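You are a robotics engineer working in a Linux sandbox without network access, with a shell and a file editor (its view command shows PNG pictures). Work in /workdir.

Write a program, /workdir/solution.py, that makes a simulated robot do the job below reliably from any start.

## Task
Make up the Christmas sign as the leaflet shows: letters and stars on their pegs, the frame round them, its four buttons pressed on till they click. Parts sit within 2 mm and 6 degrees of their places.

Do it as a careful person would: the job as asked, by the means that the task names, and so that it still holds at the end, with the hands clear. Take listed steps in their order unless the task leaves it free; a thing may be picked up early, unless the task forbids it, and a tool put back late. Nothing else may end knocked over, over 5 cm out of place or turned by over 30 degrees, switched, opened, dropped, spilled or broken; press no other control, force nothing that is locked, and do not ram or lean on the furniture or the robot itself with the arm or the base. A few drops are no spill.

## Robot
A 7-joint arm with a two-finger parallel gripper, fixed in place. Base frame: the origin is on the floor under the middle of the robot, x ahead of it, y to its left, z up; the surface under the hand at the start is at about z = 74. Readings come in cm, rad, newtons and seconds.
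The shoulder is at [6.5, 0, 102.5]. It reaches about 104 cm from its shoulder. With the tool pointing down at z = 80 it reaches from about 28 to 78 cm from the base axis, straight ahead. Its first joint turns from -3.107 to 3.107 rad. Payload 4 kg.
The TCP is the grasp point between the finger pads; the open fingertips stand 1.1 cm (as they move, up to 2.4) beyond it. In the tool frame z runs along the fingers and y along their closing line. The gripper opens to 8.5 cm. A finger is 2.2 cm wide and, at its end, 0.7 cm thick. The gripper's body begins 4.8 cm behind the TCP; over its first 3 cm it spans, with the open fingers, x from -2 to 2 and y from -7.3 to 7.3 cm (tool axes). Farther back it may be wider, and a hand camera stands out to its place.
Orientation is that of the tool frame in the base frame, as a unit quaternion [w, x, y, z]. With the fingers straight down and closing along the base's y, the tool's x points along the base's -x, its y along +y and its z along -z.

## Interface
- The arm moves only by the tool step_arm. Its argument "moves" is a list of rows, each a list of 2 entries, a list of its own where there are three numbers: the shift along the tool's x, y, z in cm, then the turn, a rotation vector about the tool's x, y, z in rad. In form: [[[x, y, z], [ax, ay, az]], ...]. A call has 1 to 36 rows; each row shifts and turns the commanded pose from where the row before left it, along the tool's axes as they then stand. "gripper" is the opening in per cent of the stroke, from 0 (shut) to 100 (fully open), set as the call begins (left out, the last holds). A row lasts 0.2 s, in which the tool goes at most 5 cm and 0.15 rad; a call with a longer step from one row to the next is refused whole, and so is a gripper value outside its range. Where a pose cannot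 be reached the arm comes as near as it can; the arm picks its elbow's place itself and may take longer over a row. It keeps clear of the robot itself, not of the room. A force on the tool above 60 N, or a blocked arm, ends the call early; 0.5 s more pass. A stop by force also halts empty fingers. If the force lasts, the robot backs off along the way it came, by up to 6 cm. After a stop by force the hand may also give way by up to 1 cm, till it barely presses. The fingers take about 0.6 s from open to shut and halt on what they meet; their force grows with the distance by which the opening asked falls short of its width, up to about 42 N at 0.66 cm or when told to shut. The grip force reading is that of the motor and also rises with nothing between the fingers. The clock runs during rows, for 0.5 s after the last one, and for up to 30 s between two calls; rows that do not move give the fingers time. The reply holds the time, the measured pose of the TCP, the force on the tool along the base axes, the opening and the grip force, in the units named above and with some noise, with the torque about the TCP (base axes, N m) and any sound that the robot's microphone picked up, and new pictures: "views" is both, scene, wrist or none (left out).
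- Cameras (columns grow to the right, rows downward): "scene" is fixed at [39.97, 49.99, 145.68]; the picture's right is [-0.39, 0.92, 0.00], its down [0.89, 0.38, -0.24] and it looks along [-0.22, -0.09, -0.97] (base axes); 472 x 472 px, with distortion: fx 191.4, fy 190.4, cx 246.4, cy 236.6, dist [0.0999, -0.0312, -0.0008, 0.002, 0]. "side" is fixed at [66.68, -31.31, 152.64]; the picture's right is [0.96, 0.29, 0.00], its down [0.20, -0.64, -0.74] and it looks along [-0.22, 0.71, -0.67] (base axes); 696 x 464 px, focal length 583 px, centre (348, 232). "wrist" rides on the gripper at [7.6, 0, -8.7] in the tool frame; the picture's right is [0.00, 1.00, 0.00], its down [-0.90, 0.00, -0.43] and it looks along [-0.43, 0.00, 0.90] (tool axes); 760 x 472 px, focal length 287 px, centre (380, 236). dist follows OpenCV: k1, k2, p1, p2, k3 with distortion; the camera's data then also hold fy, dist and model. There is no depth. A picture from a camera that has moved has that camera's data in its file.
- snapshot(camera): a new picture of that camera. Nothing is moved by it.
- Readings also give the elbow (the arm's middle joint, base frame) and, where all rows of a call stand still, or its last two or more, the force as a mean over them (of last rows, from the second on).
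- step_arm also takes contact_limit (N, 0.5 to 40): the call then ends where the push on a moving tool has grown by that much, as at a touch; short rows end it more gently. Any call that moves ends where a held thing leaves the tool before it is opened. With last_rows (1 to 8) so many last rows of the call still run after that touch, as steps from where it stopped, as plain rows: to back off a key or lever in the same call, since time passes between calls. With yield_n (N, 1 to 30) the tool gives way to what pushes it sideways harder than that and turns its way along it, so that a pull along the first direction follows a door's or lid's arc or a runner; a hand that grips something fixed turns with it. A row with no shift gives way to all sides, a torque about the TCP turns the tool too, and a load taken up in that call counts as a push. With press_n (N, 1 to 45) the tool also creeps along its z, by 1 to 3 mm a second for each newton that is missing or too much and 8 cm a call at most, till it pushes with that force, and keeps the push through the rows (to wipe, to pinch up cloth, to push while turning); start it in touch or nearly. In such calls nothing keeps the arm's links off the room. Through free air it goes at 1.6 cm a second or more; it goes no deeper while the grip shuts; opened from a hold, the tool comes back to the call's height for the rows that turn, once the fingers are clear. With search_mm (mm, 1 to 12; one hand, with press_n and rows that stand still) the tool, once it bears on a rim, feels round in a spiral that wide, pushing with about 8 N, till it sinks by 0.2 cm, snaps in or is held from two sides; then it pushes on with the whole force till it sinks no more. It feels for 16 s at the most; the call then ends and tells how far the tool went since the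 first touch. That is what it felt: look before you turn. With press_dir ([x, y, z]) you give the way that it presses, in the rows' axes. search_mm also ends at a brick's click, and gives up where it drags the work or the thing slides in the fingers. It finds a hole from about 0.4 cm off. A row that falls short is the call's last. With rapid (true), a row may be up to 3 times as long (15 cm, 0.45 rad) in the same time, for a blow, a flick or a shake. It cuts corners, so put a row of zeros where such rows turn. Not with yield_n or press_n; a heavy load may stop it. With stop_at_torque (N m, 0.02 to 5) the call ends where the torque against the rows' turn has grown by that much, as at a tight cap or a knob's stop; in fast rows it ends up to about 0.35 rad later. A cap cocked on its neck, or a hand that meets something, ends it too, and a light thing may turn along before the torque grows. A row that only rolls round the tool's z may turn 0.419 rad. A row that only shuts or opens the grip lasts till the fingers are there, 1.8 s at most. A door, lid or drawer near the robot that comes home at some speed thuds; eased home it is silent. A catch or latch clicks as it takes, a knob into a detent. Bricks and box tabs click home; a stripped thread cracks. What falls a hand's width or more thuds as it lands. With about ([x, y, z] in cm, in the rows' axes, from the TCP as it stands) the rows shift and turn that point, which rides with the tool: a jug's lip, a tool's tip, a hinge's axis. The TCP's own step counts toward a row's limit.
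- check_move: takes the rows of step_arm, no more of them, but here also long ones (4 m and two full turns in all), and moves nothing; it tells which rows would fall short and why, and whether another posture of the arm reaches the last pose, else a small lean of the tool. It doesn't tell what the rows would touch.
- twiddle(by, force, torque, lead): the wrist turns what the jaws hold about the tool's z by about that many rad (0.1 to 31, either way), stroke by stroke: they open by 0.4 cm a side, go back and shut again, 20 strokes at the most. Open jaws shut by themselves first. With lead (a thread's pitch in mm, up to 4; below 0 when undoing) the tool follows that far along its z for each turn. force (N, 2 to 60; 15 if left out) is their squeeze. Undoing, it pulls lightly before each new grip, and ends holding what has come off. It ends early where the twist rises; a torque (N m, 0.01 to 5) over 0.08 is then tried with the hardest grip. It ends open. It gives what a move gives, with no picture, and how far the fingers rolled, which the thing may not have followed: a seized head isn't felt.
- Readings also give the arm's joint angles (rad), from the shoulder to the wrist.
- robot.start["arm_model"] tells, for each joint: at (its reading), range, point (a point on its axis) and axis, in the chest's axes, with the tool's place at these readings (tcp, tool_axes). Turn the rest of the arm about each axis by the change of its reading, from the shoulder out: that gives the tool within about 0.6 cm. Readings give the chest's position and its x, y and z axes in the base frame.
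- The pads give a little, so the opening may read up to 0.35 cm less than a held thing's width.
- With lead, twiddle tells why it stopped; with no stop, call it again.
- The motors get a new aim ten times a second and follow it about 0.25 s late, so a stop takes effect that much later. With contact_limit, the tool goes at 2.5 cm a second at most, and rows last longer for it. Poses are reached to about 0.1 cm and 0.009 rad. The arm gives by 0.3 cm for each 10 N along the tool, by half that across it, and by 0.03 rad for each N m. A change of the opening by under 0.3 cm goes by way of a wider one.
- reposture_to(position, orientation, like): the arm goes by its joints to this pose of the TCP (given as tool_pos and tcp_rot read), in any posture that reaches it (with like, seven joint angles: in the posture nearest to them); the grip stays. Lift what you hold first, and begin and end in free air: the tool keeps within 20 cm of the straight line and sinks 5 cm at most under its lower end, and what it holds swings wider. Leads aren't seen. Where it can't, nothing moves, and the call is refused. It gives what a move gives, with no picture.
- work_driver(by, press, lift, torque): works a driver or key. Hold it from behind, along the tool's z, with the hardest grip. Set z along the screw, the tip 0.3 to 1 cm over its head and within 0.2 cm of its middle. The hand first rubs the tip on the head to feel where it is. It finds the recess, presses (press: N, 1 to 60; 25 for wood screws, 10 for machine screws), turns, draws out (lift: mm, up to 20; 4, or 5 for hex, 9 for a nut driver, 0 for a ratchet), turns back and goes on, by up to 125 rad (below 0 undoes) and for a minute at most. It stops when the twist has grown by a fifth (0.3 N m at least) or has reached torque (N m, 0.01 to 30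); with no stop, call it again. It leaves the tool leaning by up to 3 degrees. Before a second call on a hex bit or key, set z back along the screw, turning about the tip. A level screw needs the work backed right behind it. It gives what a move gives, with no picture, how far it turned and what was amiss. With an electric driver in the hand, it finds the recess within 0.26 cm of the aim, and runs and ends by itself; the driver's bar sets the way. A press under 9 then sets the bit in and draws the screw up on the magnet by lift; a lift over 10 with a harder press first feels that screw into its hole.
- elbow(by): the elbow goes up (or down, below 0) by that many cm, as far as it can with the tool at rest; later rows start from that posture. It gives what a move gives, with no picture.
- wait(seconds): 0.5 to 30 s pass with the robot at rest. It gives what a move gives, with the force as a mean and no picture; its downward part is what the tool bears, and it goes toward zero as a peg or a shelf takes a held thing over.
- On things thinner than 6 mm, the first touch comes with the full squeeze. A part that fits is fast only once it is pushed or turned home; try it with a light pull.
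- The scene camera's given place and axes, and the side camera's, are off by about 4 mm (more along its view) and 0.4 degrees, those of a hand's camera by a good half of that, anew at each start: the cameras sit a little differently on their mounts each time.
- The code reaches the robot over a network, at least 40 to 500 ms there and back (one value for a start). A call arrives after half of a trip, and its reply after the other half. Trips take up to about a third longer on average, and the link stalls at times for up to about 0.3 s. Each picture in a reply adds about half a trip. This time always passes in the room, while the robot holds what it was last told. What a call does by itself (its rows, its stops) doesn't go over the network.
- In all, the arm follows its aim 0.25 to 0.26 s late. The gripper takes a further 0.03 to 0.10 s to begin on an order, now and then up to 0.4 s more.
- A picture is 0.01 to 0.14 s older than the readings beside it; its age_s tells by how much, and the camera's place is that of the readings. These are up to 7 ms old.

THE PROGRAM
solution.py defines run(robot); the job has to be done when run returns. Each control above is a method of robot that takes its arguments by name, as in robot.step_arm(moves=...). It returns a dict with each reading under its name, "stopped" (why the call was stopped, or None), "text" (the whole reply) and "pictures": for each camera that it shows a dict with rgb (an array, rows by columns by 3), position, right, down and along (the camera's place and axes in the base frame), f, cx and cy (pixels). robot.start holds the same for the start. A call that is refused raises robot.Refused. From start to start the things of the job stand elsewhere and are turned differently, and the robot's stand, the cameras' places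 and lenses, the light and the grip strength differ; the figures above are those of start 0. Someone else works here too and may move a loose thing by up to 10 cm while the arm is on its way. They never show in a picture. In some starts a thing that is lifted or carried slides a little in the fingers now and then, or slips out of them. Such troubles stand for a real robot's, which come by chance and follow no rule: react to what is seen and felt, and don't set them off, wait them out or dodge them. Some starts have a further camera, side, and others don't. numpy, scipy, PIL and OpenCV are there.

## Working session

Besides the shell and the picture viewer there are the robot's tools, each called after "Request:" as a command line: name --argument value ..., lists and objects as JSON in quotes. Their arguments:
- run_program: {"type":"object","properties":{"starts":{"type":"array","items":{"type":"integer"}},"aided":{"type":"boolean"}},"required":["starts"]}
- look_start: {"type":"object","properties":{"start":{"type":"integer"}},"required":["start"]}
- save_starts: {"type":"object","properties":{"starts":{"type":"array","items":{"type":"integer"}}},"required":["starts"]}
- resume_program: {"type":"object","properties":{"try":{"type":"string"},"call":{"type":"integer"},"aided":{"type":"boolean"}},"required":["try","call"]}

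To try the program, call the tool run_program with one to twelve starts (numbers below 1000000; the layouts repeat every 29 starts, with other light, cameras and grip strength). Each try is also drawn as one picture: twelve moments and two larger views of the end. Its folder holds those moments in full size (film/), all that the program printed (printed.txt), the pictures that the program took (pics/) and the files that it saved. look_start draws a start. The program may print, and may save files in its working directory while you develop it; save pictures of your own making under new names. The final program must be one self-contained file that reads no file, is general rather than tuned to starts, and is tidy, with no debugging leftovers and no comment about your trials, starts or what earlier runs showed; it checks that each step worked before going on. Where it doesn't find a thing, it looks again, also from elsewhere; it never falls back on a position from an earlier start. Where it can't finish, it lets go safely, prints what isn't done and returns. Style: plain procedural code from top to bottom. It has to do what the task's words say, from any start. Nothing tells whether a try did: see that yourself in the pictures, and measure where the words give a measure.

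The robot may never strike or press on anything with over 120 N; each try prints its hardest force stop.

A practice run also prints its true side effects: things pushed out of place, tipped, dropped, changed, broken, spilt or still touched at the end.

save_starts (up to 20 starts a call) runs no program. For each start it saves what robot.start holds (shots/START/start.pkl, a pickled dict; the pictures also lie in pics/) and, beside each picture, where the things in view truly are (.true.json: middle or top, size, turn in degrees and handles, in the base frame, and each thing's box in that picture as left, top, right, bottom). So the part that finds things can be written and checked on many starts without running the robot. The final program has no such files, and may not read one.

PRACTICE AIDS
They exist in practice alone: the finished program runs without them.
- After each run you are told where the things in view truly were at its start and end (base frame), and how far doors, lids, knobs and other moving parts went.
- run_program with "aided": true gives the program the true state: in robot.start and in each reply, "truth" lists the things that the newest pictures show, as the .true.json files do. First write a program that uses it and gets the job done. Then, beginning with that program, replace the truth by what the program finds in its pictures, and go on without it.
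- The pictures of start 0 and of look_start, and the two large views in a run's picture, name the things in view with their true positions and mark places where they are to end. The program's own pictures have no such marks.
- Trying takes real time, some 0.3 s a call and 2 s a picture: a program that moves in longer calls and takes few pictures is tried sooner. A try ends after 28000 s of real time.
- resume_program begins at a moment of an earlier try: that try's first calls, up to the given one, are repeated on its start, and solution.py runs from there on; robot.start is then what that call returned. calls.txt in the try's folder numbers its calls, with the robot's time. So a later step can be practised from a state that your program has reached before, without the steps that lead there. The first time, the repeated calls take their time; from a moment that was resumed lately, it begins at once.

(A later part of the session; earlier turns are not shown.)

```bash
cd /workdir && ls && cat build.sh && wc -l src/*.py && ls runs | tail -30 && cat dev/sliptail.py && cat dev/log.sh
```

```text
build.sh
dev
pics
runs
shots
solution.py
src
start0
#!/bin/bash
cd /workdir
if [ "$1" = final ]; then cat src/*.py | grep -v '#DBG' > solution.py; else cat src/*.py dev/logtail.py > solution.py; fi
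python3 -c "import ast;ast.parse(open('solution.py').read())"; wc -l solution.py
  169 src/10_base.py
  183 src/20_shapes.py
  225 src/30_see.py
  235 src/40_find.py
  178 src/45_plan.py
  256 src/50_move.py
  162 src/60_survey.py
  419 src/70_work.py
 1827 total
009_start13
009_start15
009_start24
009_start3
009_start5
009_start7
010_start12
010_start3
010_start5
010_start7
011_start3
012_start7
013_start11
013_start14
013_start16
013_start17
013_start18
013_start19
013_start4
013_start6
013_start8
013_start9
014_start21
014_start22
014_start23
014_start24
014_start25
014_start26
014_start27
014_start28


_send, _pick_up = send, pick_up
def pick_up(job, plan):
    _pick_up(job, plan)
    if 'rng' not in DEV: DEV['rng'] = np.random.default_rng(int(abs(job.robot.start['tool_pos'][0]) * 1000) + SEED)
    key = sum(p.filled for p in job.places)
    if key != DEV.get('slipped_at'):
        DEV['slipped_at'] = key
        DEV['slip'] = DEV['rng'].random() < CHANCE.get(plan.part.kind, 0.25)
def send(job, poses, rest=0, opening=None, picture=False, **options):
    poses = list(poses)
    if DEV.get('slip') and job.held is not None and picture and len(poses) > 6:
        DEV['slip'] = False
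        k = int(DEV['rng'].integers(1, len(poses) - 2))
        _send(job, poses[:k])
        held, job.held = job.held, None
        at = carry(inverse(job.board) @ job.tool, held.in_hand[:3, 3])
        print('SLIP', DEV['n'], held.kind, at.round(1))
        _send(job, poses[k:k + 4], opening=job.opening + 0.9)
        job.held = held
        _send(job, [], rest=2, opening=0.0)
        poses = poses[k + 4:]
    return _send(job, poses, rest, opening, picture, **options)
SEED = 0
CHANCE = {'long strip': 0.45, 'short strip': 0.45, 'button': 0.3}
#!/bin/bash
# the unusual lines of a run's prints
for r in "$@"; do echo "== $r"
python3 - /workdir/runs/$r/dbg.txt <<'P'
import sys,re
head=None; final=False
lines=open(sys.argv[1]).read().split('\n')
for k,l in enumerate(lines):
    l=l.rstrip(); w=l.split(); num=lambda: [float(x) for x in re.findall(r'-?\d+\.?\d*',l)]
    if not w: continue
    if ' cost ' in l: head=l
    if ' cost ' in l and num()[1]<4: continue
    if w[0] in('settle','elbow','grip','calibration','board','leg') or (w[0]=='final' and min(num()[1::2])>0.8) or (w[0]=='way' and num()[2]==0) or (w[0]=='ledge' and num()[5]<1.5): continue
    if w[0]=='survey' and '[]' in l and 'True' in l: continue
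    if w[0]=='pregrasp' and num()[1]>0.7 and num()[2]<0.3: continue
    if w[0]=='in' and max(num()[1],num()[8])>0.55 and num()[8]<num()[1]+0.25 and max(map(abs,num()[2:5]))<0.2: continue
    if w[0]=='insert' and w[1]=='True' and abs(num()[2])<0.2 and max(map(abs,num()[3:6]))<6: continue
    if w[0]=='poke' and num()[6]<3: continue
    if w[0]=='far' and w[2]=='at' and abs(num()[0])<1.5: continue
    if w[0]=='far' and w[2]!='at' and num()[0]<0.6: continue
    if w[0]=='verify' and num()[1]>0.6 and abs(num()[4])<0.25: continue
    if w[0]=='heard' and w[2:]==['snap']: continue
    if w[0]=='click' and w[1]=="'snap'" and num()[2]<12: continue
    if head and head!=l: print(head[:90])
    head=None
    print(l[:135])
P
done
```

```bash
cd /workdir && cat src/10_base.py src/20_shapes.py
```

```text
"""Makes up the HO HO HO sign: letters, stars, frame strips and corner buttons, in the leaflet's order.

Everything is found with the hand camera. Lengths are in cm, angles in rad, poses are 4 x 4 matrices.
A part's own frame has its origin in the middle of its underside.
"""
from contextlib import suppress
from itertools import product
from types import SimpleNamespace

import cv2
import numpy as np
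from scipy.ndimage import gaussian_filter1d, maximum_filter
from scipy.optimize import least_squares
from scipy.spatial.transform import Rotation

# ---------------------------------------------------------------- the robot and the kit

TABLE = 74.0                    # the table's height, refined when the camera is calibrated
SHOULDER = np.array([6.0, 0.0, 102.5])
UPPER_ARM, FOREARM, HAND = 42.1, 31.4, 30.95
REACH = 73.1                    # farthest that the wrist is sent from the shoulder
FREE_SECTOR = (-2.4, 1.0)       # directions in which the raised arm is well clear of the robot's mast
STROKE = 8.5
CAMERA_PLACE, CAMERA_LEAN = (7.6, 0.0, -8.7), 0.445
CLEAR_HEIGHT = 5.5              # things are carried this high over the table

BOARD_SIZE = (28.0, 19.0, 1.8)
CHECK = 1.25                    # side of a gingham square
THICK = 1.2                     # of letters, stars and strips
PEG_HEIGHT, POST_HEIGHT = 1.0, 2.1
LEAFLET_SIZE, LEAFLET_LEAN = (42.6, 30.2), 0.52
UP = np.array([0.0, 0.0, 1.0])


# ---------------------------------------------------------------- poses

def pose_of(position=(0, 0, 0), turn=(0, 0, 0)):
    pose = np.eye(4)
    pose[:3, :3] = Rotation.from_rotvec(turn).as_matrix()
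    pose[:3, 3] = position
    return pose


def flat_pose(x, y, z, yaw):
    return pose_of((x, y, z), (0, 0, yaw))


def inverse(pose):
    return np.linalg.inv(pose)


def carry(pose, points):
    return np.asarray(points) @ pose[:3, :3].T + pose[:3, 3]


def shifted(pose, shift):
    return pose_of(shift) @ pose


def turn_of(pose):
    return Rotation.from_matrix(pose[:3, :3]).as_rotvec()


def yaw_of(pose):
    return np.arctan2(pose[1, 0], pose[0, 0])


def slope_of(pose):
    return np.arccos(np.clip(pose[2, 2], -1, 1))


def apart(a, b):
    """The distance and the angle between two poses."""
    between = inverse(a) @ b
    return np.linalg.norm(between[:3, 3]), np.linalg.norm(turn_of(between))


def wrap(angle):
    return (angle + np.pi) % (2 * np.pi) - np.pi


def unit(vectors):
    return vectors / np.maximum(np.linalg.norm(vectors, axis=-1, keepdims=True), 1e-9)


def heading(angle):
    return np.array([np.cos(angle), np.sin(angle), 0.0])


def azimuth_of(position):
    return np.arctan2(position[1] - SHOULDER[1], position[0] - SHOULDER[0])


def tool_pose(position, yaw, tilt=0.0, roll=0.0):
    """The tool pointing down with its camera towards yaw; tilt swings the fingers to that side."""
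    pose = pose_of(position)
    pose[:3, :3] = Rotation.from_euler("ZYX", [yaw, -tilt, np.pi + roll]).as_matrix()
    return pose


def tool_angles(pose):
    yaw, tilt, roll = Rotation.from_matrix(pose[:3, :3]).as_euler("ZYX")
    return yaw, -tilt, wrap(roll - np.pi)


def nominal_mount():
    """The hand camera in the tool's frame; its axes are the picture's right, down and along."""
    mount = pose_of(CAMERA_PLACE)
    c, s = np.cos(CAMERA_LEAN), np.sin(CAMERA_LEAN)
    mount[:3, :3] = np.array([[0, 1, 0], [-c, 0, -s], [-s, 0, c]]).T
    return mount


def finger_tip(opening):
    """How far the fingertips stand beyond the TCP."""
    return 2.41 - 5.7 + np.sqrt(5.7 ** 2 - (opening / 2 - 0.65) ** 2)


def wrist_of(pose):
    return pose[:3, 3] - HAND * pose[:3, 2]


def tool_at(joints):
    """The tool's pose at these seven joint angles."""
    pose = pose_of(SHOULDER, joints[0] * UP)
    for bend, length, twist in zip(joints[1::2], (UPPER_ARM, FOREARM, HAND), joints[2::2]):
        pose = pose @ pose_of(turn=(0, bend, 0)) @ pose_of(length * UP, -twist * UP)
    return pose @ pose_of(turn=np.pi * UP)


def posture_for(pose):
    """The seven joint angles that give this tool pose with the elbow up."""
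    wrist = wrist_of(pose)
    span = np.clip(np.linalg.norm(wrist - SHOULDER), 20, REACH)
    azimuth = azimuth_of(wrist)
    rise = np.arcsin(unit(wrist - SHOULDER)[2])
    lift = np.arccos((UPPER_ARM ** 2 + span ** 2 - FOREARM ** 2) / (2 * UPPER_ARM * span))
    elbow = np.arccos((span ** 2 - UPPER_ARM ** 2 - FOREARM ** 2) / (2 * UPPER_ARM * FOREARM))
    pitch = rise + lift - elbow
    forearm = np.cos(pitch) * heading(azimuth) + np.sin(pitch) * UP
    across = heading(azimuth + np.pi / 2)
    x, z = pose[:3, 0], pose[:3, 2]
    hinge = unit(np.cross(forearm, z))
    twist = np.arctan2(-forearm @ np.cross(across, hinge), across @ hinge)
    bend = np.arccos(np.clip(forearm @ z, -1, 1))
    spin = np.arctan2(x @ hinge, x @ np.cross(z, hinge))
    return [azimuth, np.pi / 2 - rise - lift, 0.0, elbow, twist, bend, spin]


def spin_of(pose):
    """How far the hand is turned from having its camera on the far side."""
    return wrap(tool_angles(pose)[0] - azimuth_of(pose[:3, 3]))


def reachable(pose):
    return (30 < np.linalg.norm(wrist_of(pose) - SHOULDER) <= REACH + 0.01 and posture_for(pose)[5] < 1.98
            and abs(spin_of(pose)) < 2.4)


def flip_risk(pose):
    """A cost for a nearly straight wrist, an upright upper arm or a folded elbow: there the joints may flip over."""
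    _, lean, _, fold, twist, bend, _ = posture_for(pose)
    return 4 * max(0.35 - bend, 0) + 2 * max(abs(twist) - 1.4, 0) + 3 * max(0.2 - lean, 0) + 3 * max(fold - 2.1, 0)


def strain(pose):
    return 0.12 * spin_of(pose) ** 2 + flip_risk(pose)


# ---------------------------------------------------------------- the shapes of the kit

GRID = 0.04                     # cell of the distance tables


def oval(half_x, half_y, power=2.0, centre=(0.0, 0.0), count=48):
    angles = np.linspace(0, 2 * np.pi, count, endpoint=False)
    c, s = np.cos(angles), np.sin(angles)
    radii = (np.abs(c / half_x) ** power + np.abs(s / half_y) ** power) ** (-1 / power)
    return np.c_[radii * c, radii * s] + centre


def oblong(half_x, half_y):
    return np.array([(-half_x, -half_y), (half_x, -half_y), (half_x, half_y), (-half_x, half_y)])


def along_polygon(corners, spacing):
    """Points along a closed polygon, and the normals on its right-hand side."""
    points, normals = [], []
    for a, b in zip(corners, np.roll(corners, -1, axis=0)):
        count = max(1, round(np.linalg.norm(b - a) / spacing))
        points += [a + (b - a) * (k + 0.5) / count for k in range(count)]
        normals += [unit(np.array([b[1] - a[1], a[0] - b[0]]))] * count
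    return np.array(points), np.array(normals)


def make_shape(outer, openings=(), holes=(), hole_radius=0.27, height=THICK, turns=2, tab=None):
    """A flat part: its edges as points with outward normals, and a table of distances from it.

    tab is where a strip's half-thick ends begin, and their lower and upper face.
    """
    rims = [oval(hole_radius, hole_radius, centre=hole, count=12)[::-1] for hole in holes]
    pieces = [along_polygon(ring, 0.2) for ring in [outer, *(o[::-1] for o in openings), *rims]]
    edge, normal = (np.concatenate(column) for column in zip(*pieces))
    half = np.abs(outer).max(axis=0) + 2.0
    solid = np.zeros(np.round(2 * half[::-1] / GRID).astype(int), np.uint8)
    cv2.fillPoly(solid, [np.round((ring + half) / GRID).astype(np.int32) for ring in [outer, *openings]], 1)
    distance = GRID * (cv2.distanceTransform(1 - solid, cv2.DIST_L2, 5) - cv2.distanceTransform(solid, cv2.DIST_L2, 5))
    shape = SimpleNamespace(edge=edge, normal=np.c_[normal, np.zeros(len(normal))], half=half, distance=distance,
                            rim=np.arange(len(edge)) >= len(edge) - 12 * len(holes), height=height, turns=turns,
                            tab=tab or (np.inf, 0.0, height), radius=np.linalg.norm(outer, axis=1).max(),
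                            holes=np.array(holes, float).reshape(-1, 2), profile=None, righting=None)
    inner = (edge - 0.4 * normal)[~shape.rim]
    inner = inner[outline_distance(shape, inner) < -0.28][::3]
    for hole in holes:
        inner = inner[np.linalg.norm(inner - hole, axis=1) > hole_radius + 0.15]
    shape.face = np.c_[inner, faces_at(shape, inner[:, 0])[1]]
    shape.hull = np.concatenate([np.c_[edge, z] for z in faces_at(shape, edge[:, 0])])
    return shape


def faces_at(shape, x):
    """The heights of the lower and the upper face at these x."""
    on_tab = np.abs(x) > shape.tab[0]
    return np.where(on_tab, shape.tab[1], 0.0), np.where(on_tab, shape.tab[2], shape.height)


def outline_distance(shape, points):
    """How far points lie outside the part's outline, seen from above (below zero inside)."""
    inside = np.clip(points[..., :2], -shape.half + GRID, shape.half - 2 * GRID)
    cells = np.round((inside + shape.half) / GRID).astype(int)
    return shape.distance[cells[..., 1], cells[..., 0]] + np.linalg.norm(points[..., :2] - inside, axis=-1)


def solid_distance(shape, points):
    low, high = faces_at(shape, points[..., 0])
    return np.maximum(outline_distance(shape, points), np.maximum(points[..., 2] - high, low - points[..., 2]))


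def make_shapes():
    h_half = np.array([(0.8, -0.55), (0.8, -2.5), (2.1, -2.5), (2.1, 2.5), (0.8, 2.5), (0.8, 0.55)])
    star = np.array([(2.4 if k % 2 == 0 else 1.2) * heading(np.pi / 2 + k * np.pi / 5)[:2] for k in range(10)])
    pair = [(-1.45, 0.0), (1.45, 0.0)]
    shapes = {
        "H": make_shape(np.r_[h_half, -h_half], holes=pair),
        "O": make_shape(oval(2.1, 2.5, 3.0), [oval(0.8, 1.28, 3.0, count=28)], pair),
        "star": make_shape(star, holes=[(0.0, 0.0)], turns=5),
        "long strip": make_shape(oblong(14.0, 0.9), (), [(-13.1, 0), (13.1, 0)], 0.36, tab=(12.2, 0.0, 0.6)),
        "short strip": make_shape(oblong(9.5, 0.9), (), [(-8.6, 0), (8.6, 0)], 0.36, tab=(7.7, 0.6, 1.2)),
        "button": make_shape(oval(0.8, 0.8, count=24), height=1.5, turns=0),
        "board": make_shape(oblong(BOARD_SIZE[0] / 2, BOARD_SIZE[1] / 2), height=BOARD_SIZE[2]),
    }
    profile = [(0.72, 0.0), (0.8, 0.1), (0.8, 1.0), (0.62, 1.35), (0.3, 1.47)]
    shapes["button"].profile = np.concatenate([np.c_[oval(r, r, count=36), np.full(36, z)] for r, z in profile])
    return shapes


SHAPES = make_shapes()


def tipped_shapes(kind):
    """The shapes that a part has when it has tipped over, each with the turn that sets it up again."""
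    upright, shapes = SHAPES[kind], []
    if kind.endswith("strip"):
        (start, low, high), end = upright.tab, upright.holes[1, 0] + 0.9
        corners = [(start, 0.0), (start, low), (end, low), (end, high), (start, high), (start, THICK)]
        right = np.array(list(dict.fromkeys(corners))) - (0, THICK / 2)
        shapes.append(make_shape(np.r_[right, right[::-1] * (-1, 1)], height=1.8, turns=1))
        shapes[0].righting = pose_of(turn=(0.8, 0, 0))
    if kind == "button":
        on_side = pose_of((-0.75, 0, 0.8), (0, np.pi / 2, 0))
        on_head = pose_of((0, 0, 1.47), (0, np.pi, 0))
        for outline, height, lie in ((oblong(0.75, 0.8), 1.6, on_side), (oval(0.8, 0.8, count=24), 1.5, on_head)):
            shape = make_shape(outline, height=height, turns=1)
            shape.profile = shape.hull = carry(lie, upright.profile)
            shape.righting = pose_of(turn=(0, -1.2, 0))
            shapes.append(shape)
    return shapes


TIPPED = {kind: tipped_shapes(kind) for kind in SHAPES}


def board_places():
    """The leaflet's steps: for each, the kind and colour of its parts and their places on the board."""
    def place(kind, colour, x, y, yaw=0.0, z=0.0):
        return SimpleNamespace(kind=kind, colour=colour, shape=SHAPES[kind], filled=False,
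                               pose=flat_pose(x, y, BOARD_SIZE[2] + z, yaw))
    words = [("red", -6.0, 3.6), ("green", 6.0, 3.6), ("white", 0.0, -3.6)]
    steps = [[place("H", colour, x - 2.5, y), place("O", colour, x + 2.5, y)] for colour, x, y in words]
    steps.append([place("star", "yellow", x, -3.6) for x in (-8.7, 8.7)])
    steps.append([place("long strip", "brown", 0.0, y) for y in (8.6, -8.6)])
    steps.append([place("short strip", "brown", x, 0.0, np.pi / 2) for x in (-13.1, 13.1)])
    steps.append([place("button", "red", x, y, z=THICK) for y in (8.6, -8.6) for x in (-13.1, 13.1)])
    return steps


def pegs_of(place):
    """The feet of the pegs or posts that a place has, on the board, and their height."""
    holes = place.shape.holes if len(place.shape.holes) else np.zeros((1, 2))
    feet = carry(place.pose, np.c_[holes, np.zeros(len(holes))])
    feet[:, 2] = BOARD_SIZE[2]
    return feet, PEG_HEIGHT if place.kind in ("H", "O", "star") else POST_HEIGHT


def gingham_edges():
    """Points on the lines of the gingham, with normals from the light side to the dark."""
    left, top, level = -BOARD_SIZE[0] / 2, BOARD_SIZE[1] / 2, BOARD_SIZE[2]
    points, normals = [], []
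    for column, row in product(range(22), range(15)):
        points.append((left + CHECK * (column + 1), top - CHECK * (row + 0.5), level))
        normals.append(((-1) ** column, 0, 0))
        if row < 14:
            points.append((left + CHECK * (column + 0.5), top - CHECK * (row + 1), level))
            normals.append((0, -(-1) ** row, 0))
    normals = np.array(normals, float)
    return np.array(points), np.cross(UP, normals), normals


def leaflet_edges():
    """Points round the leaflet's two pictures of the finished sign, with normals towards their insides."""
    prints = [[(-14.0, 8.55), (-4.7, 6.65), (-6.35, 1.2), (-15.8, 3.15)],
              [(5.1, 8.0), (15.35, 8.0), (15.35, 1.1), (5.1, 1.1)]]
    points, normals = (np.concatenate(c) for c in zip(*(along_polygon(np.array(p), 1.2) for p in prints)))
    sheet = np.array([[1, 0, 0], [0, np.sin(LEAFLET_LEAN), np.cos(LEAFLET_LEAN)]])
    return points @ sheet, (normals[:, ::-1] * (-1, 1)) @ sheet, normals @ sheet


GINGHAM, LEAFLET = gingham_edges(), leaflet_edges()


def finger_points(opening):
    """Points on the pads and fingers, in the tool's frame."""
    gap, tip = opening / 2, finger_tip(opening)
    points = [(x, gap + y, tip - back) for x in np.linspace(-1.1, 1.1, 7) for y in (0.0, 0.4, 0.75)
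              for back in (0.0, 0.6, 1.3, 2.5)]
    points += [(x, gap + y, tip - back) for x in np.linspace(-0.7, 0.7, 5)
               for y, back in ((1.0, 0.5), (1.2, 0.9), (1.3, 1.5), (1.3, 2.5))]
    return np.concatenate([np.array(points) * (1, side, 1) for side in (1, -1)])


def body_points(opening):
    """Points on the rest of the hand, the cameras and the wrist, in the tool's frame."""
    gap, tip = opening / 2, finger_tip(opening)
    points = [(x, gap + y, tip - back) for x in (-1.5, 1.5) for y, back in ((1.4, 3.2), (3.3, 4.1))]
    points += [(x, min(7.3, gap + 5.0), z) for x in (-2.0, 2.0) for z in (-6.0, -9.0)]
    points += [(x, 2.2, z) for x in (5.5, 10.0) for z in (-7.8, -12.5)]
    points += [(9.0, 4.6, z) for z in (-15.0, -22.0)]
    points += [(4.7 * np.cos(a), 4.7 * np.sin(a), z) for a in np.linspace(0, np.pi, 5)
               for z in (-7.5, -13.0, -19.0, -25.0, -33.0)]
    return np.concatenate([np.array(points) * (1, side, 1) for side in (1, -1)])
```

```bash
cd /workdir && cat src/30_see.py src/40_find.py
```

```text
# ---------------------------------------------------------------- measuring in a picture

def ramp(values, low, high):
    return np.clip((values - low) / (high - low), 0, 1).astype(np.float32)


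def colour_maps(rgb):
    """For each colour of the kit, a picture that is about 1 on it and 0 elsewhere; white is brightness."""
    r, g, b = cv2.split(cv2.GaussianBlur(rgb, (0, 0), 0.5))
    value = (r + g + b) / 3
    redness, yellowness, warmth = (r - g) / (r + g + 20), (g - b) / (g + b + 20), (r - b) / (r + b + 20)
    return {
        "red": ramp(redness, 0.16, 0.36),
        "green": ramp((g - np.maximum(r, b)) / (2 * g + 20), 0.01, 0.10) * ramp(-redness, 0.03, 0.10),
        "yellow": ramp(yellowness, 0.12, 0.22) * ramp(redness, -0.03, 0.02),
        "brown": (ramp(warmth, 0.04, 0.17) * ramp(-redness, -0.32, -0.22) * ramp(-yellowness, -0.26, -0.19)
                  * ramp(-value / np.percentile(value, 85), -0.9, -0.7)),
        "white": np.log(value + 10) / 0.2,
        "warmth": warmth,
        "plain": ramp(-np.abs(warmth) - np.abs(redness), -0.28, -0.2),
    }


def make_view(picture, tool, mount, opening):
    rgb = picture["rgb"].astype(np.float32)
    view = SimpleNamespace(rgb=rgb, maps=colour_maps(rgb), tool=tool, camera=tool @ mount, focal=picture["f"],
                           centre=np.array([picture["cx"], picture["cy"]]) - 0.5)
    view.in_picture = np.zeros(rgb.shape[:2], np.uint8)
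    view.in_picture[3:-3, 3:-3] = 1
    cover(view, view.in_picture, carry(tool, list(product((-3.0, 2.8), (-3.2, 3.2), (-5.8, -8.0)))))
    view.clear = view.in_picture.copy()
    gap, tip = opening / 2, finger_tip(opening)
    pad = [(x, gap + y, tip - back) for x in (-1.13, 1.13) for y, back in ((0, 0.05), (0.8, 0.05), (0, 4.0), (1.3, 4.0))]
    links = [(x, y, z) for x in (-1.5, 1.6) for y, z in
             ((gap, tip - 3.8), (gap + 2.9, tip - 5.2), (gap / 4 + 0.3, -7.0), (min(7.3, gap + 4.6), -8.0))]
    for piece, side in product((pad, links), (1, -1)):
        cover(view, view.clear, carry(tool, np.array(piece) * (1, side, 1)))
    return view


def masked(view, mask):
    """The same view with only what the mask leaves of it."""
    return SimpleNamespace(**{**vars(view), "clear": mask})


def project(view, points):
    local = (np.asarray(points) - view.camera[:3, 3]) @ view.camera[:3, :3]
    return view.centre + view.focal * local[..., :2] / np.maximum(local[..., 2:], 0.5)


def pick(image, pixels):
    """The picture's values at these pixels; zero beyond its border."""
    flat = pixels.reshape(-1, 2).astype(np.float32)
    rows = np.concatenate([flat, np.zeros((1024 - len(flat) % 1024, 2), np.float32)]).reshape(-1, 1024, 2)
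    values = cv2.remap(image, rows, None, cv2.INTER_LINEAR)
    return values.reshape(-1, *image.shape[2:])[:len(flat)].reshape(pixels.shape[:-1] + image.shape[2:])


def cover(view, mask, points):
    """Strikes out of the mask what a convex body with these points hides."""
    hull = cv2.convexHull(np.clip(project(view, points), -5000, 5000).round().astype(np.int32))
    cv2.fillConvexPoly(mask, hull, 0)
    cv2.polylines(mask, [hull], True, 0, 5)


def seen_edges(shape, colour, eye):
    """The edges by which a part shows from a point of its frame: points, tangents, normals, hole rims."""
    if shape.profile is not None:
        rays = shape.profile - eye
        sight = unit(rays.mean(axis=0))
        across = unit(np.cross(sight, (0.3, 0.7, 0.1)))
        flat = rays @ np.array([across, np.cross(sight, across)]).T / (rays @ sight)[:, None]
        corners = shape.profile[cv2.convexHull(flat.astype(np.float32), returnPoints=False)[:, 0]]
        closed = np.r_[corners, corners[:1]]
        way = np.r_[0, np.cumsum(np.linalg.norm(np.cross(np.diff(closed, axis=0), sight), axis=1))]
        points = np.array([np.interp(np.linspace(0, way[-1], 40, endpoint=False), way, c) for c in closed.T]).T
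        tangents = unit(np.roll(points, -1, axis=0) - np.roll(points, 1, axis=0))
        normals = unit(np.cross(tangents, sight))
        normals *= np.sign((normals * (points - points.mean(axis=0))).sum(axis=1))[:, None]
        return points, tangents, normals, np.zeros(len(points), bool)
    low, high = faces_at(shape, shape.edge[:, 0])
    side_shows = ((eye[:2] - shape.edge) * shape.normal[:, :2]).sum(axis=1) > 0
    by_top = shape.rim | (colour == "white")
    points = np.c_[shape.edge, np.where(side_shows & ~by_top, low, high)]
    beside = points + 0.15 * shape.normal
    levels = np.linspace(0.05, shape.height - 0.05, 5)[:, None, None]
    rays = eye + (beside - eye) * (levels - eye[2]) / (beside[:, 2:] - eye[2])
    slant = np.linalg.norm(eye[:2] - shape.edge, axis=1) / abs(eye[2])
    keep = np.where(shape.rim, slant * (high - low) > 0.3, by_top | (solid_distance(shape, rays).min(axis=0) > 0))
    return points[keep], np.cross(UP, shape.normal[keep]), shape.normal[keep], shape.rim[keep]


def find_edges(view, pose, edges, colour, reach):
    """Looks across each model edge for the real one: where the colour ends, within reach pixels."""
    points, tangents, normals = edges[:3]
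    rims = edges[3] if len(edges) > 3 else np.zeros(len(points), bool)
    pixels = project(view, carry(pose, points))
    along = unit(project(view, carry(pose, points + 0.01 * tangents)) - pixels)
    across = along[:, ::-1] * (1, -1)
    outward = project(view, carry(pose, points + 0.01 * normals)) - pixels
    across *= np.where((across * outward).sum(axis=1) < 0, -1, 1)[:, None]
    offsets = np.arange(-reach - 2.5, reach + 2.6, 0.5)
    lines = pixels[:, None] + across[:, None] * offsets[:, None]
    lines = lines + along[:, None] * np.array([-0.8, 0.0, 0.8])[:, None, None, None]
    level = np.where(rims[:, None], pick(view.maps["white"], lines).mean(axis=0) / 2,
                     pick(view.maps[colour], lines).mean(axis=0))
    fall = -gaussian_filter1d(level, 2.0, axis=1, order=1) * 5
    sharp = np.linalg.norm(gaussian_filter1d(pick(view.rgb, lines).mean(axis=0), 1.3, axis=1, order=1), axis=2)
    rating = np.minimum(fall, 0.6) * (1 + 0.15 * np.minimum(fall, 2)) * (1 - 0.25 * (offsets / reach) ** 2)
    best = np.where(np.abs(offsets) <= reach, rating, -np.inf).argmax(axis=1)
    peak = np.where(np.abs(offsets - offsets[best, None]) <= 1.0, sharp, 0).argmax(axis=1)
    index = np.arange(len(points))
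    before, middle, after = (sharp[index, peak + k] for k in (-1, 0, 1))
    offset = offsets[peak] + 0.5 * np.clip((before - after) / np.minimum(2 * (before - 2 * middle + after), -1e-6), -1, 1)
    visible = pick(view.clear, pixels) > 0
    found = visible & (fall[index, best] > 0.12)
    return SimpleNamespace(points=points, normals=normals, pixels=pixels + across * offset[:, None], across=across,
                           visible=visible, found=found, good=found & (np.abs(offset) < 1.0))


def edge_gaps(view, pose, edges):
    """How many pixels the model's edges lie outside those that were found."""
    gaps = project(view, carry(pose, edges.points[edges.found])) - edges.pixels[edges.found]
    return (gaps * edges.across[edges.found]).sum(axis=1)


def tamed(gaps, scale):
    return np.sign(gaps) * np.sqrt(np.log1p((gaps / scale) ** 2))


def fit_edges(views, pose, edges_from, colour, freedom, reaches, pivot=None):
    """Moves a model onto its edges in the pictures. freedom is how far it may shift along and turn about
    the axes of pivot (or its own). Gives the pose and the edges that were found in each picture."""
    pivot = pose if pivot is None else pivot
    start, guess = inverse(pivot) @ pose, np.zeros(7)

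    def moved(x):
        return pivot @ pose_of(x[:3] * freedom[:3], x[3:6] * freedom[3:]) @ start

    def misfit(x, sightings, reach):
        gaps = np.concatenate([edge_gaps(view, moved(x), edges) for view, edges in zip(views, sightings)])
        return np.r_[tamed(gaps - 0.03 * x[6], reach / 3), x]

    for reach in (*reaches, None):
        pose = moved(guess)
        sightings = [find_edges(view, pose, edges_from(carry(inverse(pose), view.camera[:3, 3])), colour, reach or 2)
                     for view in views]
        if reach is None or sum(edges.found.sum() for edges in sightings) < 8:
            return pose, sightings
        guess = least_squares(misfit, guess, args=(sightings, reach), method="lm", xtol=1e-4, ftol=1e-4, max_nfev=120).x


def fit_part(views, part, pose, freedom, reaches=(5, 3, 2), pivot=None):
    """The part's pose near a first guess, how well it matches there (0 to 1) and the share of it in sight."""
    pose, sightings = fit_edges(views, pose, lambda eye: seen_edges(part.shape, part.colour, eye), part.colour,
                                freedom, reaches, pivot)
    matches = [match_in(view, part, pose, edges) for view, edges in zip(views, sightings) if edges.visible.sum() >= 12]
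    if not matches:
        return pose, 0.0, 0.0
    return pose, np.mean(matches), np.concatenate([edges.visible for edges in sightings]).mean()


def match_in(view, part, pose, edges):
    """The share of the part's edges that a picture bears out; a side that is missing or a wrong colour spoil it."""
    sides = np.round(np.arctan2(edges.normals[:, 1], edges.normals[:, 0]) / (np.pi / 2)).astype(int) % 4
    worst = min((edges.good[edges.visible & (sides == k)].mean() for k in range(4)
                 if (edges.visible & (sides == k)).sum() > 4), default=0.0)
    return min(edges.good[edges.visible].mean(), worst + 0.35, face_colour(view, part, pose) + 0.2)


def face_colour(view, part, pose):
    """The share of the part's upper face that has its colour in the picture."""
    pixels = project(view, carry(pose, part.shape.face))
    pixels = pixels[pick(view.clear, pixels) > 0]
    if len(pixels) < 3:
        return 0.0
    level = pick(view.maps[part.colour], pixels)
    if part.colour != "white":
        return (level > 0.35).mean()
    even = (np.abs(level - np.median(level)) < 0.5) & (level > np.percentile(view.maps["white"][::8, ::8], 70) - 2.0)
    return (even & (pick(view.maps["plain"], pixels) > 0.5)).mean()


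def best_guesses(view, edges, colour, poses, width, count):
    """Of many poses, those at which the colour changes most across the model's edges."""
    points, normals = edges[0], edges[2]
    keep = np.linspace(0, len(points) - 1, min(len(points), 70)).astype(int)
    pair = np.stack([points[keep] - width * normals[keep], points[keep] + width * normals[keep]])
    ratings = []
    for batch in np.array_split(poses, len(poses) // 3000 + 1):
        pixels = project(view, np.einsum("hij,spj->shpi", batch[:, :3, :3], pair) + batch[None, :, None, :3, 3])
        inner, outer = pick(view.maps[colour], pixels)
        ratings.append((np.clip(inner - outer, -1, 1) * pick(view.clear, pixels).min(axis=0)).mean(axis=1))
    return poses[np.argsort(-np.concatenate(ratings))[:count]]


def from_above(view, image, centre, half, level, cell):
    """The picture laid flat on a level plane round a centre, where it's clear of the hand, and the cells' places."""
    steps = np.arange(-half, half, cell)
    places = np.stack([*np.meshgrid(centre[0] + steps, centre[1] + steps), np.full((len(steps),) * 2, level)], axis=-1)
    pixels = project(view, places)
    return pick(image, pixels), pick(view.clear, pixels).astype(np.float32), places


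def local_contrast(level, clear, width):
    mean = cv2.GaussianBlur(level * clear, (0, 0), width) / (cv2.GaussianBlur(clear, (0, 0), width) + 1e-3)
    return np.tanh(2 * (level - mean))


def match_turned(image, places, cell, pattern, radius, yaws, least, count):
    """Slides a pattern over the flat picture at each yaw; gives the best peaks as poses."""
    steps = cell * np.arange(-int(radius / cell), int(radius / cell) + 1)
    grid = np.stack([*np.meshgrid(steps, steps), np.zeros((len(steps),) * 2)], axis=-1)
    best, best_yaw = np.full(image.shape, -1.0), np.zeros(image.shape)
    for yaw in yaws:
        weights = pattern(carry(flat_pose(0, 0, 0, -yaw), grid))
        weights = np.where(weights > 0, weights / weights[weights > 0].sum(), -weights / weights[weights < 0].sum())
        rating = cv2.filter2D(image, -1, weights.astype(np.float32), borderType=cv2.BORDER_CONSTANT)
        best_yaw[rating > best] = yaw
        best = np.maximum(best, rating)
    peaks = np.argwhere((best == maximum_filter(best, int(2.0 / cell))) & (best > least))
    peaks = sorted(map(tuple, peaks), key=lambda peak: -best[peak])[:count]
    return [flat_pose(*places[peak], best_yaw[peak]) for peak in peaks]


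# ---------------------------------------------------------------- finding things in a picture

# How far a fit may shift a part along its x, y, z and turn it about them.
LYING = np.array([1.0, 1.0, 0.0, 0.0, 0.0, 0.3])
FALLEN = np.array([1.0, 1.0, 0.7, 0.2, 0.2, 0.3])
SEATED = np.array([0.05, 0.05, 0.5, 0.03, 0.03, 0.03])
GRIPPED = np.array([0.1, 0.1, 0.02, 0.004, 0.004, 0.05])
SLID = np.array([0.5, 0.1, 0.5, 0.02, 0.2, 0.1])


def part_guesses(view, part, centre, half, floor, count):
    """Where such a part may lie flat at this height, by its colour and outline."""
    shape, white = part.shape, part.colour == "white"
    cell = 0.25 if shape.radius > 5 else 0.16
    level = floor + (shape.height if white else shape.height / 2)
    image, clear, places = from_above(view, view.maps[part.colour], centre, half + shape.radius, level, cell)
    if white:
        plain = from_above(view, view.maps["plain"], centre, half + shape.radius, level, cell)[0]
        image = np.minimum(local_contrast(image, clear, 1.2 / cell), 2 * plain - 1) / 1.5

    def pattern(points):
        distance = outline_distance(shape, points)
        ends = 1 + 4.0 * (shape.radius > 5) * (np.abs(points[..., 0]) > shape.radius - 1.0)
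        return ends * (1.0 * (distance < -0.1) - ((distance > 0.15) & (distance < (0.6 if white else 1.0))))

    period = 2 * np.pi / shape.turns if shape.turns else 0.01
    yaws = np.arange(0, period, 0.45 / shape.radius)
    guesses = match_turned(image * clear, places, cell, pattern, shape.radius + 1.2, yaws, 0.3, count)
    return [shifted(guess, (floor - level) * UP) for guess in guesses]


def over_board(job, pose):
    return outline_distance(SHAPES["board"], carry(inverse(job.board), pose[:3, 3])) < 0.0


def find_parts(job, view, part):
    """Parts of this kind that lie flat on the table, each with its match."""
    found = []
    for guess in part_guesses(view, part, view.camera[:3, 3], 36, job.table, 6):
        if leaflet_hides(job, view, guess[:3, 3]) or over_board(job, guess):
            continue
        pose, match, in_sight = fit_part([view], part, guess, LYING)
        ends = project(view, carry(pose, part.shape.hull[np.abs(part.shape.hull[:, 0]) > part.shape.radius - 0.3]))
        if match > 0.7 and in_sight > 0.7 and (part.shape.radius < 5 or pick(view.clear, ends).mean() > 0.9):
            found.append((match, pose))
    return found


def overlap(shape, pose, other_shape, other_pose):
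    """Whether two sightings claim the same spot."""
    return min(outline_distance(shape, carry(inverse(pose), other_pose[:3, 3])),
               outline_distance(other_shape, carry(inverse(other_pose), pose[:3, 3])),
               np.linalg.norm((pose - other_pose)[:2, 3]) - 1.2) < 0.2


def known_parts(job, colour):
    """The shape and pose of each part of this colour that is known already."""
    known = [(part, part.pose) for part in job.loose] + [(p, job.board @ p.pose) for p in job.places if p.filled]
    return [(part.shape, pose) for part, pose in known if part.colour == colour]


def accounted_for(job, part, pose):
    """Whether a sighting is only one of the known parts."""
    face = carry(pose, part.shape.face)
    return any((outline_distance(shape, carry(inverse(at), face)) < 0.35).mean() > 0.6
               for shape, at in known_parts(job, part.colour))


def where_edges_show(job, view, colour):
    """The view without the insides of the known parts of a colour, against which a like part has no edges."""
    elsewhere = np.ones_like(view.clear)
    for shape, pose in known_parts(job, colour) if colour != "white" else ():
        cover(view, elsewhere, carry(pose, shape.hull[::3]))
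    inside = cv2.erode(view.maps[colour], np.ones((5, 5))) > 0.5
    return masked(view, view.clear * np.maximum(elsewhere, ~inside))


def ways_to_lie(job, eye, kind, guess):
    """The shapes, poses and freedoms with which a part seen at a guess may lie, on the table or on other things."""
    sight = (eye - guess[:3, 3]) / (eye[2] - guess[2, 3])
    for floor, freedom in ((0.0, LYING), (0.8, FALLEN), (1.8, LYING), (2.6, FALLEN), (3.0, LYING)):
        pose = shifted(guess, sight * (job.table + floor - guess[2, 3]))
        below = carry(pose, SHAPES[kind].edge @ np.eye(2, 3)) - (floor - 0.5) * UP
        if clearance(job, below) < 0.8 if floor else not over_board(job, pose):
            yield SHAPES[kind], pose, freedom
            turns = 2 if SHAPES[kind].turns else 8
            for shape, turn in product(TIPPED[kind], np.arange(turns) * 2 * np.pi / turns):
                yield shape, pose @ flat_pose(0, 0, 0, turn), freedom


def find_stray(job, views, place, centre, half):
    """The best sighting round a centre of a further part for this place, however it lies, or None."""
    best, guesses = None, []
    telling = [where_edges_show(job, view, place.colour) for view in views]
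    for view in views:
        for guess in part_guesses(view, place, centre, half, job.table + 1.0, 6):
            if (leaflet_hides(job, view, guess[:3, 3]) or accounted_for(job, place, guess)
                    or any(np.linalg.norm((guess - other)[:3, 3]) < 0.7 for other in guesses)):
                continue
            guesses.append(guess)
            for shape, start, freedom in ways_to_lie(job, view.camera[:3, 3], place.kind, guess):
                part = SimpleNamespace(kind=place.kind, colour=place.colour, shape=shape, fresh=True)
                part.pose, match, in_sight = fit_part(telling, part, start, freedom, (7, 4, 2))
                part.rating = match - 0.06 * (freedom is FALLEN) - 0.02 * (shape.righting is not None)
                if DEV.get('verbose'): print('      ', ([SHAPES[place.kind]] + TIPPED[place.kind]).index(shape) if 0 else shape.height, start[:3, 3].round(1), part.pose[:3, 3].round(1), round(yaw_of(part.pose), 2), round(slope_of(part.pose), 2), round(part.rating, 2), round(in_sight, 2))  #DBG
                if (in_sight > 0.6 and part.rating > (0.5 if best is None else best.rating)
                        and carry(part.pose, shape.hull)[:, 2].min() > job.table - 0.4
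                        and not accounted_for(job, part, part.pose)):
                    best = part
    return best


def leaflet_hides(job, view, point):
    if job.leaflet is None:
        return False
    sight = np.linspace(point, view.camera[:3, 3], 60)
    return leaflet_distance(job, sight).min() < 0.0


def leaflet_distance(job, points):
    """How far points are from the leaflet with its stand."""
    x, y, z = np.moveaxis(carry(inverse(job.leaflet), points), -1, 0)
    before = z * np.sin(LEAFLET_LEAN) - y * np.cos(LEAFLET_LEAN)
    above = z - LEAFLET_SIZE[1] * np.cos(LEAFLET_LEAN)
    return np.maximum.reduce([before, above, np.abs(x) - LEAFLET_SIZE[0] / 2, y - 20.0])


def find_leaflet(job, view):
    """The pose of the middle of the leaflet's lower edge, with y away from its reader, or None."""
    azimuth = azimuth_of(job.board[:3, 3])
    centre = job.board[:3, 3] * (1, 1, 0) + 18 * heading(azimuth) + job.table * UP
    steps = np.arange(-26.0, 26.1, 1.3)
    shifts = np.array([pose_of(centre + (x, y, 0)) for x, y in product(steps, steps)])
    turns = np.array([flat_pose(0, 0, 0, azimuth - np.pi / 2 + turn) for turn in np.arange(-1.1, 1.11, 0.08)])
    poses = (shifts[:, None] @ turns[None]).reshape(-1, 4, 4)
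    soft = SimpleNamespace(**{**vars(view), "maps": {"white": cv2.GaussianBlur(view.maps["white"], (0, 0), 3) / 4}})
    for guess in best_guesses(soft, LEAFLET, "white", poses, 1.1, 5):
        pose, (edges,) = fit_edges([view], guess, lambda eye: LEAFLET, "white", LYING, (9, 6, 4, 2))
        if (np.abs(edge_gaps(view, pose, edges)) < 1.6).sum() > 0.7 * len(edges.points):
            return pose
    return None


def past_hand(job, view):
    """Where the picture shows neither the hand nor the part in it."""
    mask = view.clear.copy()
    if job.held is not None:
        cover(view, mask, carry(view.tool @ job.held.in_hand, job.held.shape.hull[::3]))
    return mask


def bare_board(job, view, board):
    """Where the picture shows the gingham: not behind the hand or the parts on the board."""
    mask = past_hand(job, view)
    for place in job.places:
        if place.filled:
            cover(view, mask, carry(board @ place.pose, place.shape.hull[::3]))
    return mask


def board_marks(job, view, board):
    """How many of the pegs and parts on the board are in sight, and how many of them show where they should."""
    mask, bare, results = past_hand(job, view), bare_board(job, view, board), []
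    cloth = project(view, carry(board, GINGHAM[0][::5]))
    cloth = pick(view.maps["warmth"], cloth[pick(bare, cloth) > 0])
    for place in job.places:
        if place.filled and place.shape.radius < 5:
            if pick(mask, project(view, carry(board @ place.pose, place.shape.face))).mean() > 0.6:
                results.append(face_colour(masked(view, mask), place, board @ place.pose) > 0.75)
        elif not place.filled and place.shape.radius < 5 and len(cloth):
            feet, height = pegs_of(place)
            pixels = project(view, carry(board, feet + (height - 0.3) * UP))
            shown = pick(mask if place.kind == "button" else bare, pixels) > 0
            results += list(pick(view.maps["warmth"], pixels[shown]) > np.median(cloth) + 0.07)
    return len(results), sum(results)


def fit_board(job, view, guess, reaches=(6, 3, 2), loose=1.0):
    """The board's pose near a first guess as this picture has it, with its edges; None if it isn't there."""
    freedom = np.array([1.0, 1.0, 0.03 * loose, 0.001 * loose, 0.001 * loose, 0.1])
    bare = masked(view, bare_board(job, view, guess))
    board, (edges,) = fit_edges([bare], guess, lambda eye: GINGHAM, "white", freedom, reaches)
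    in_sight, shown = board_marks(job, view, board)
    print('   board fit', edges.good.sum(), edges.visible.sum(), 'marks', shown, in_sight)  #DBG
    needed = 0.4 * (in_sight - 1) if apart(guess, board)[0] < 0.3 else max(0.7 * in_sight, 2)
    if edges.good.sum() < max(25, 0.6 * edges.visible.sum()) or shown < needed:
        return None
    return SimpleNamespace(pose=board, edges=edges, marks=shown, in_sight=in_sight)


def find_gingham(job, view, centre, half):
    """Searches the picture round a centre for the gingham. The pose may be off by some squares or a half turn."""
    cell, level, mask = 0.25, job.table + BOARD_SIZE[2], past_hand(job, view)
    image, _, places = from_above(view, view.maps["white"], centre, half + 15, level, cell)
    plain = from_above(view, view.maps["plain"] * mask, centre, half + 15, level, cell)[0]

    def pattern(points):
        x, y = points[..., 0] + BOARD_SIZE[0] / 2, BOARD_SIZE[1] / 2 - points[..., 1]
        inside = (x > 0) & (x < BOARD_SIZE[0]) & (y > 0) & (y < BOARD_SIZE[1])
        return inside * (np.sin(np.pi * x / CHECK) + np.sin(np.pi * y / CHECK))

    image = local_contrast(image, plain, 1.5 / cell) * plain
    for guess in match_turned(image, places, cell, pattern, 17.0, np.arange(0, np.pi, 0.045), 0.12, 1):
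        pose, (edges,) = fit_edges([masked(view, mask)], shifted(guess, -BOARD_SIZE[2] * UP), lambda eye: GINGHAM,
                                   "white", np.array([1.0, 1.0, 0.3, 0.01, 0.01, 0.1]), (4, 2))
        if edges.good.sum() > 80:
            return pose
    return None


def find_board(job, view, centre, half):
    """Finds the gingham, and tells by the pegs and parts on it just where and which way round the board lies."""
    guess = find_gingham(job, view, centre, half)
    if guess is None:
        return None
    half_turn = flat_pose(23 * CHECK - BOARD_SIZE[0], BOARD_SIZE[1] - 15 * CHECK, 0, np.pi)
    poses = [way @ pose_of((2 * CHECK * i, 2 * CHECK * j, 0)) for way in (guess, guess @ half_turn)
             for i, j in product(range(-3, 4), range(-3, 4))]
    fitted = fit_board(job, view, max(poses, key=lambda pose: board_marks(job, view, pose)[1]), (3, 2), loose=10)
    return fitted if fitted is not None and fitted.marks >= max(5, 0.7 * fitted.in_sight) else None


def laid_flat(job, pose):
    return flat_pose(pose[0, 3], pose[1, 3], job.table, yaw_of(pose))


def note_clutter(job, view):
    """Strikes from the map of unknown things all cells where this picture shows bare table."""
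    smooth = cv2.GaussianBlur(view.maps["white"], (0, 0), 1.2)
    busy = (np.hypot(*np.gradient(smooth)) > 0.15) | (view.maps["plain"] < 0.5)
    busy = cv2.morphologyEx(busy.astype(np.uint8), cv2.MORPH_CLOSE, np.ones((13, 13), np.uint8))
    bare = cv2.dilate(1 - busy, np.ones((7, 7), np.uint8)) * view.clear
    job.clutter = job.clutter[pick(bare, project(view, job.clutter)) == 0]
```

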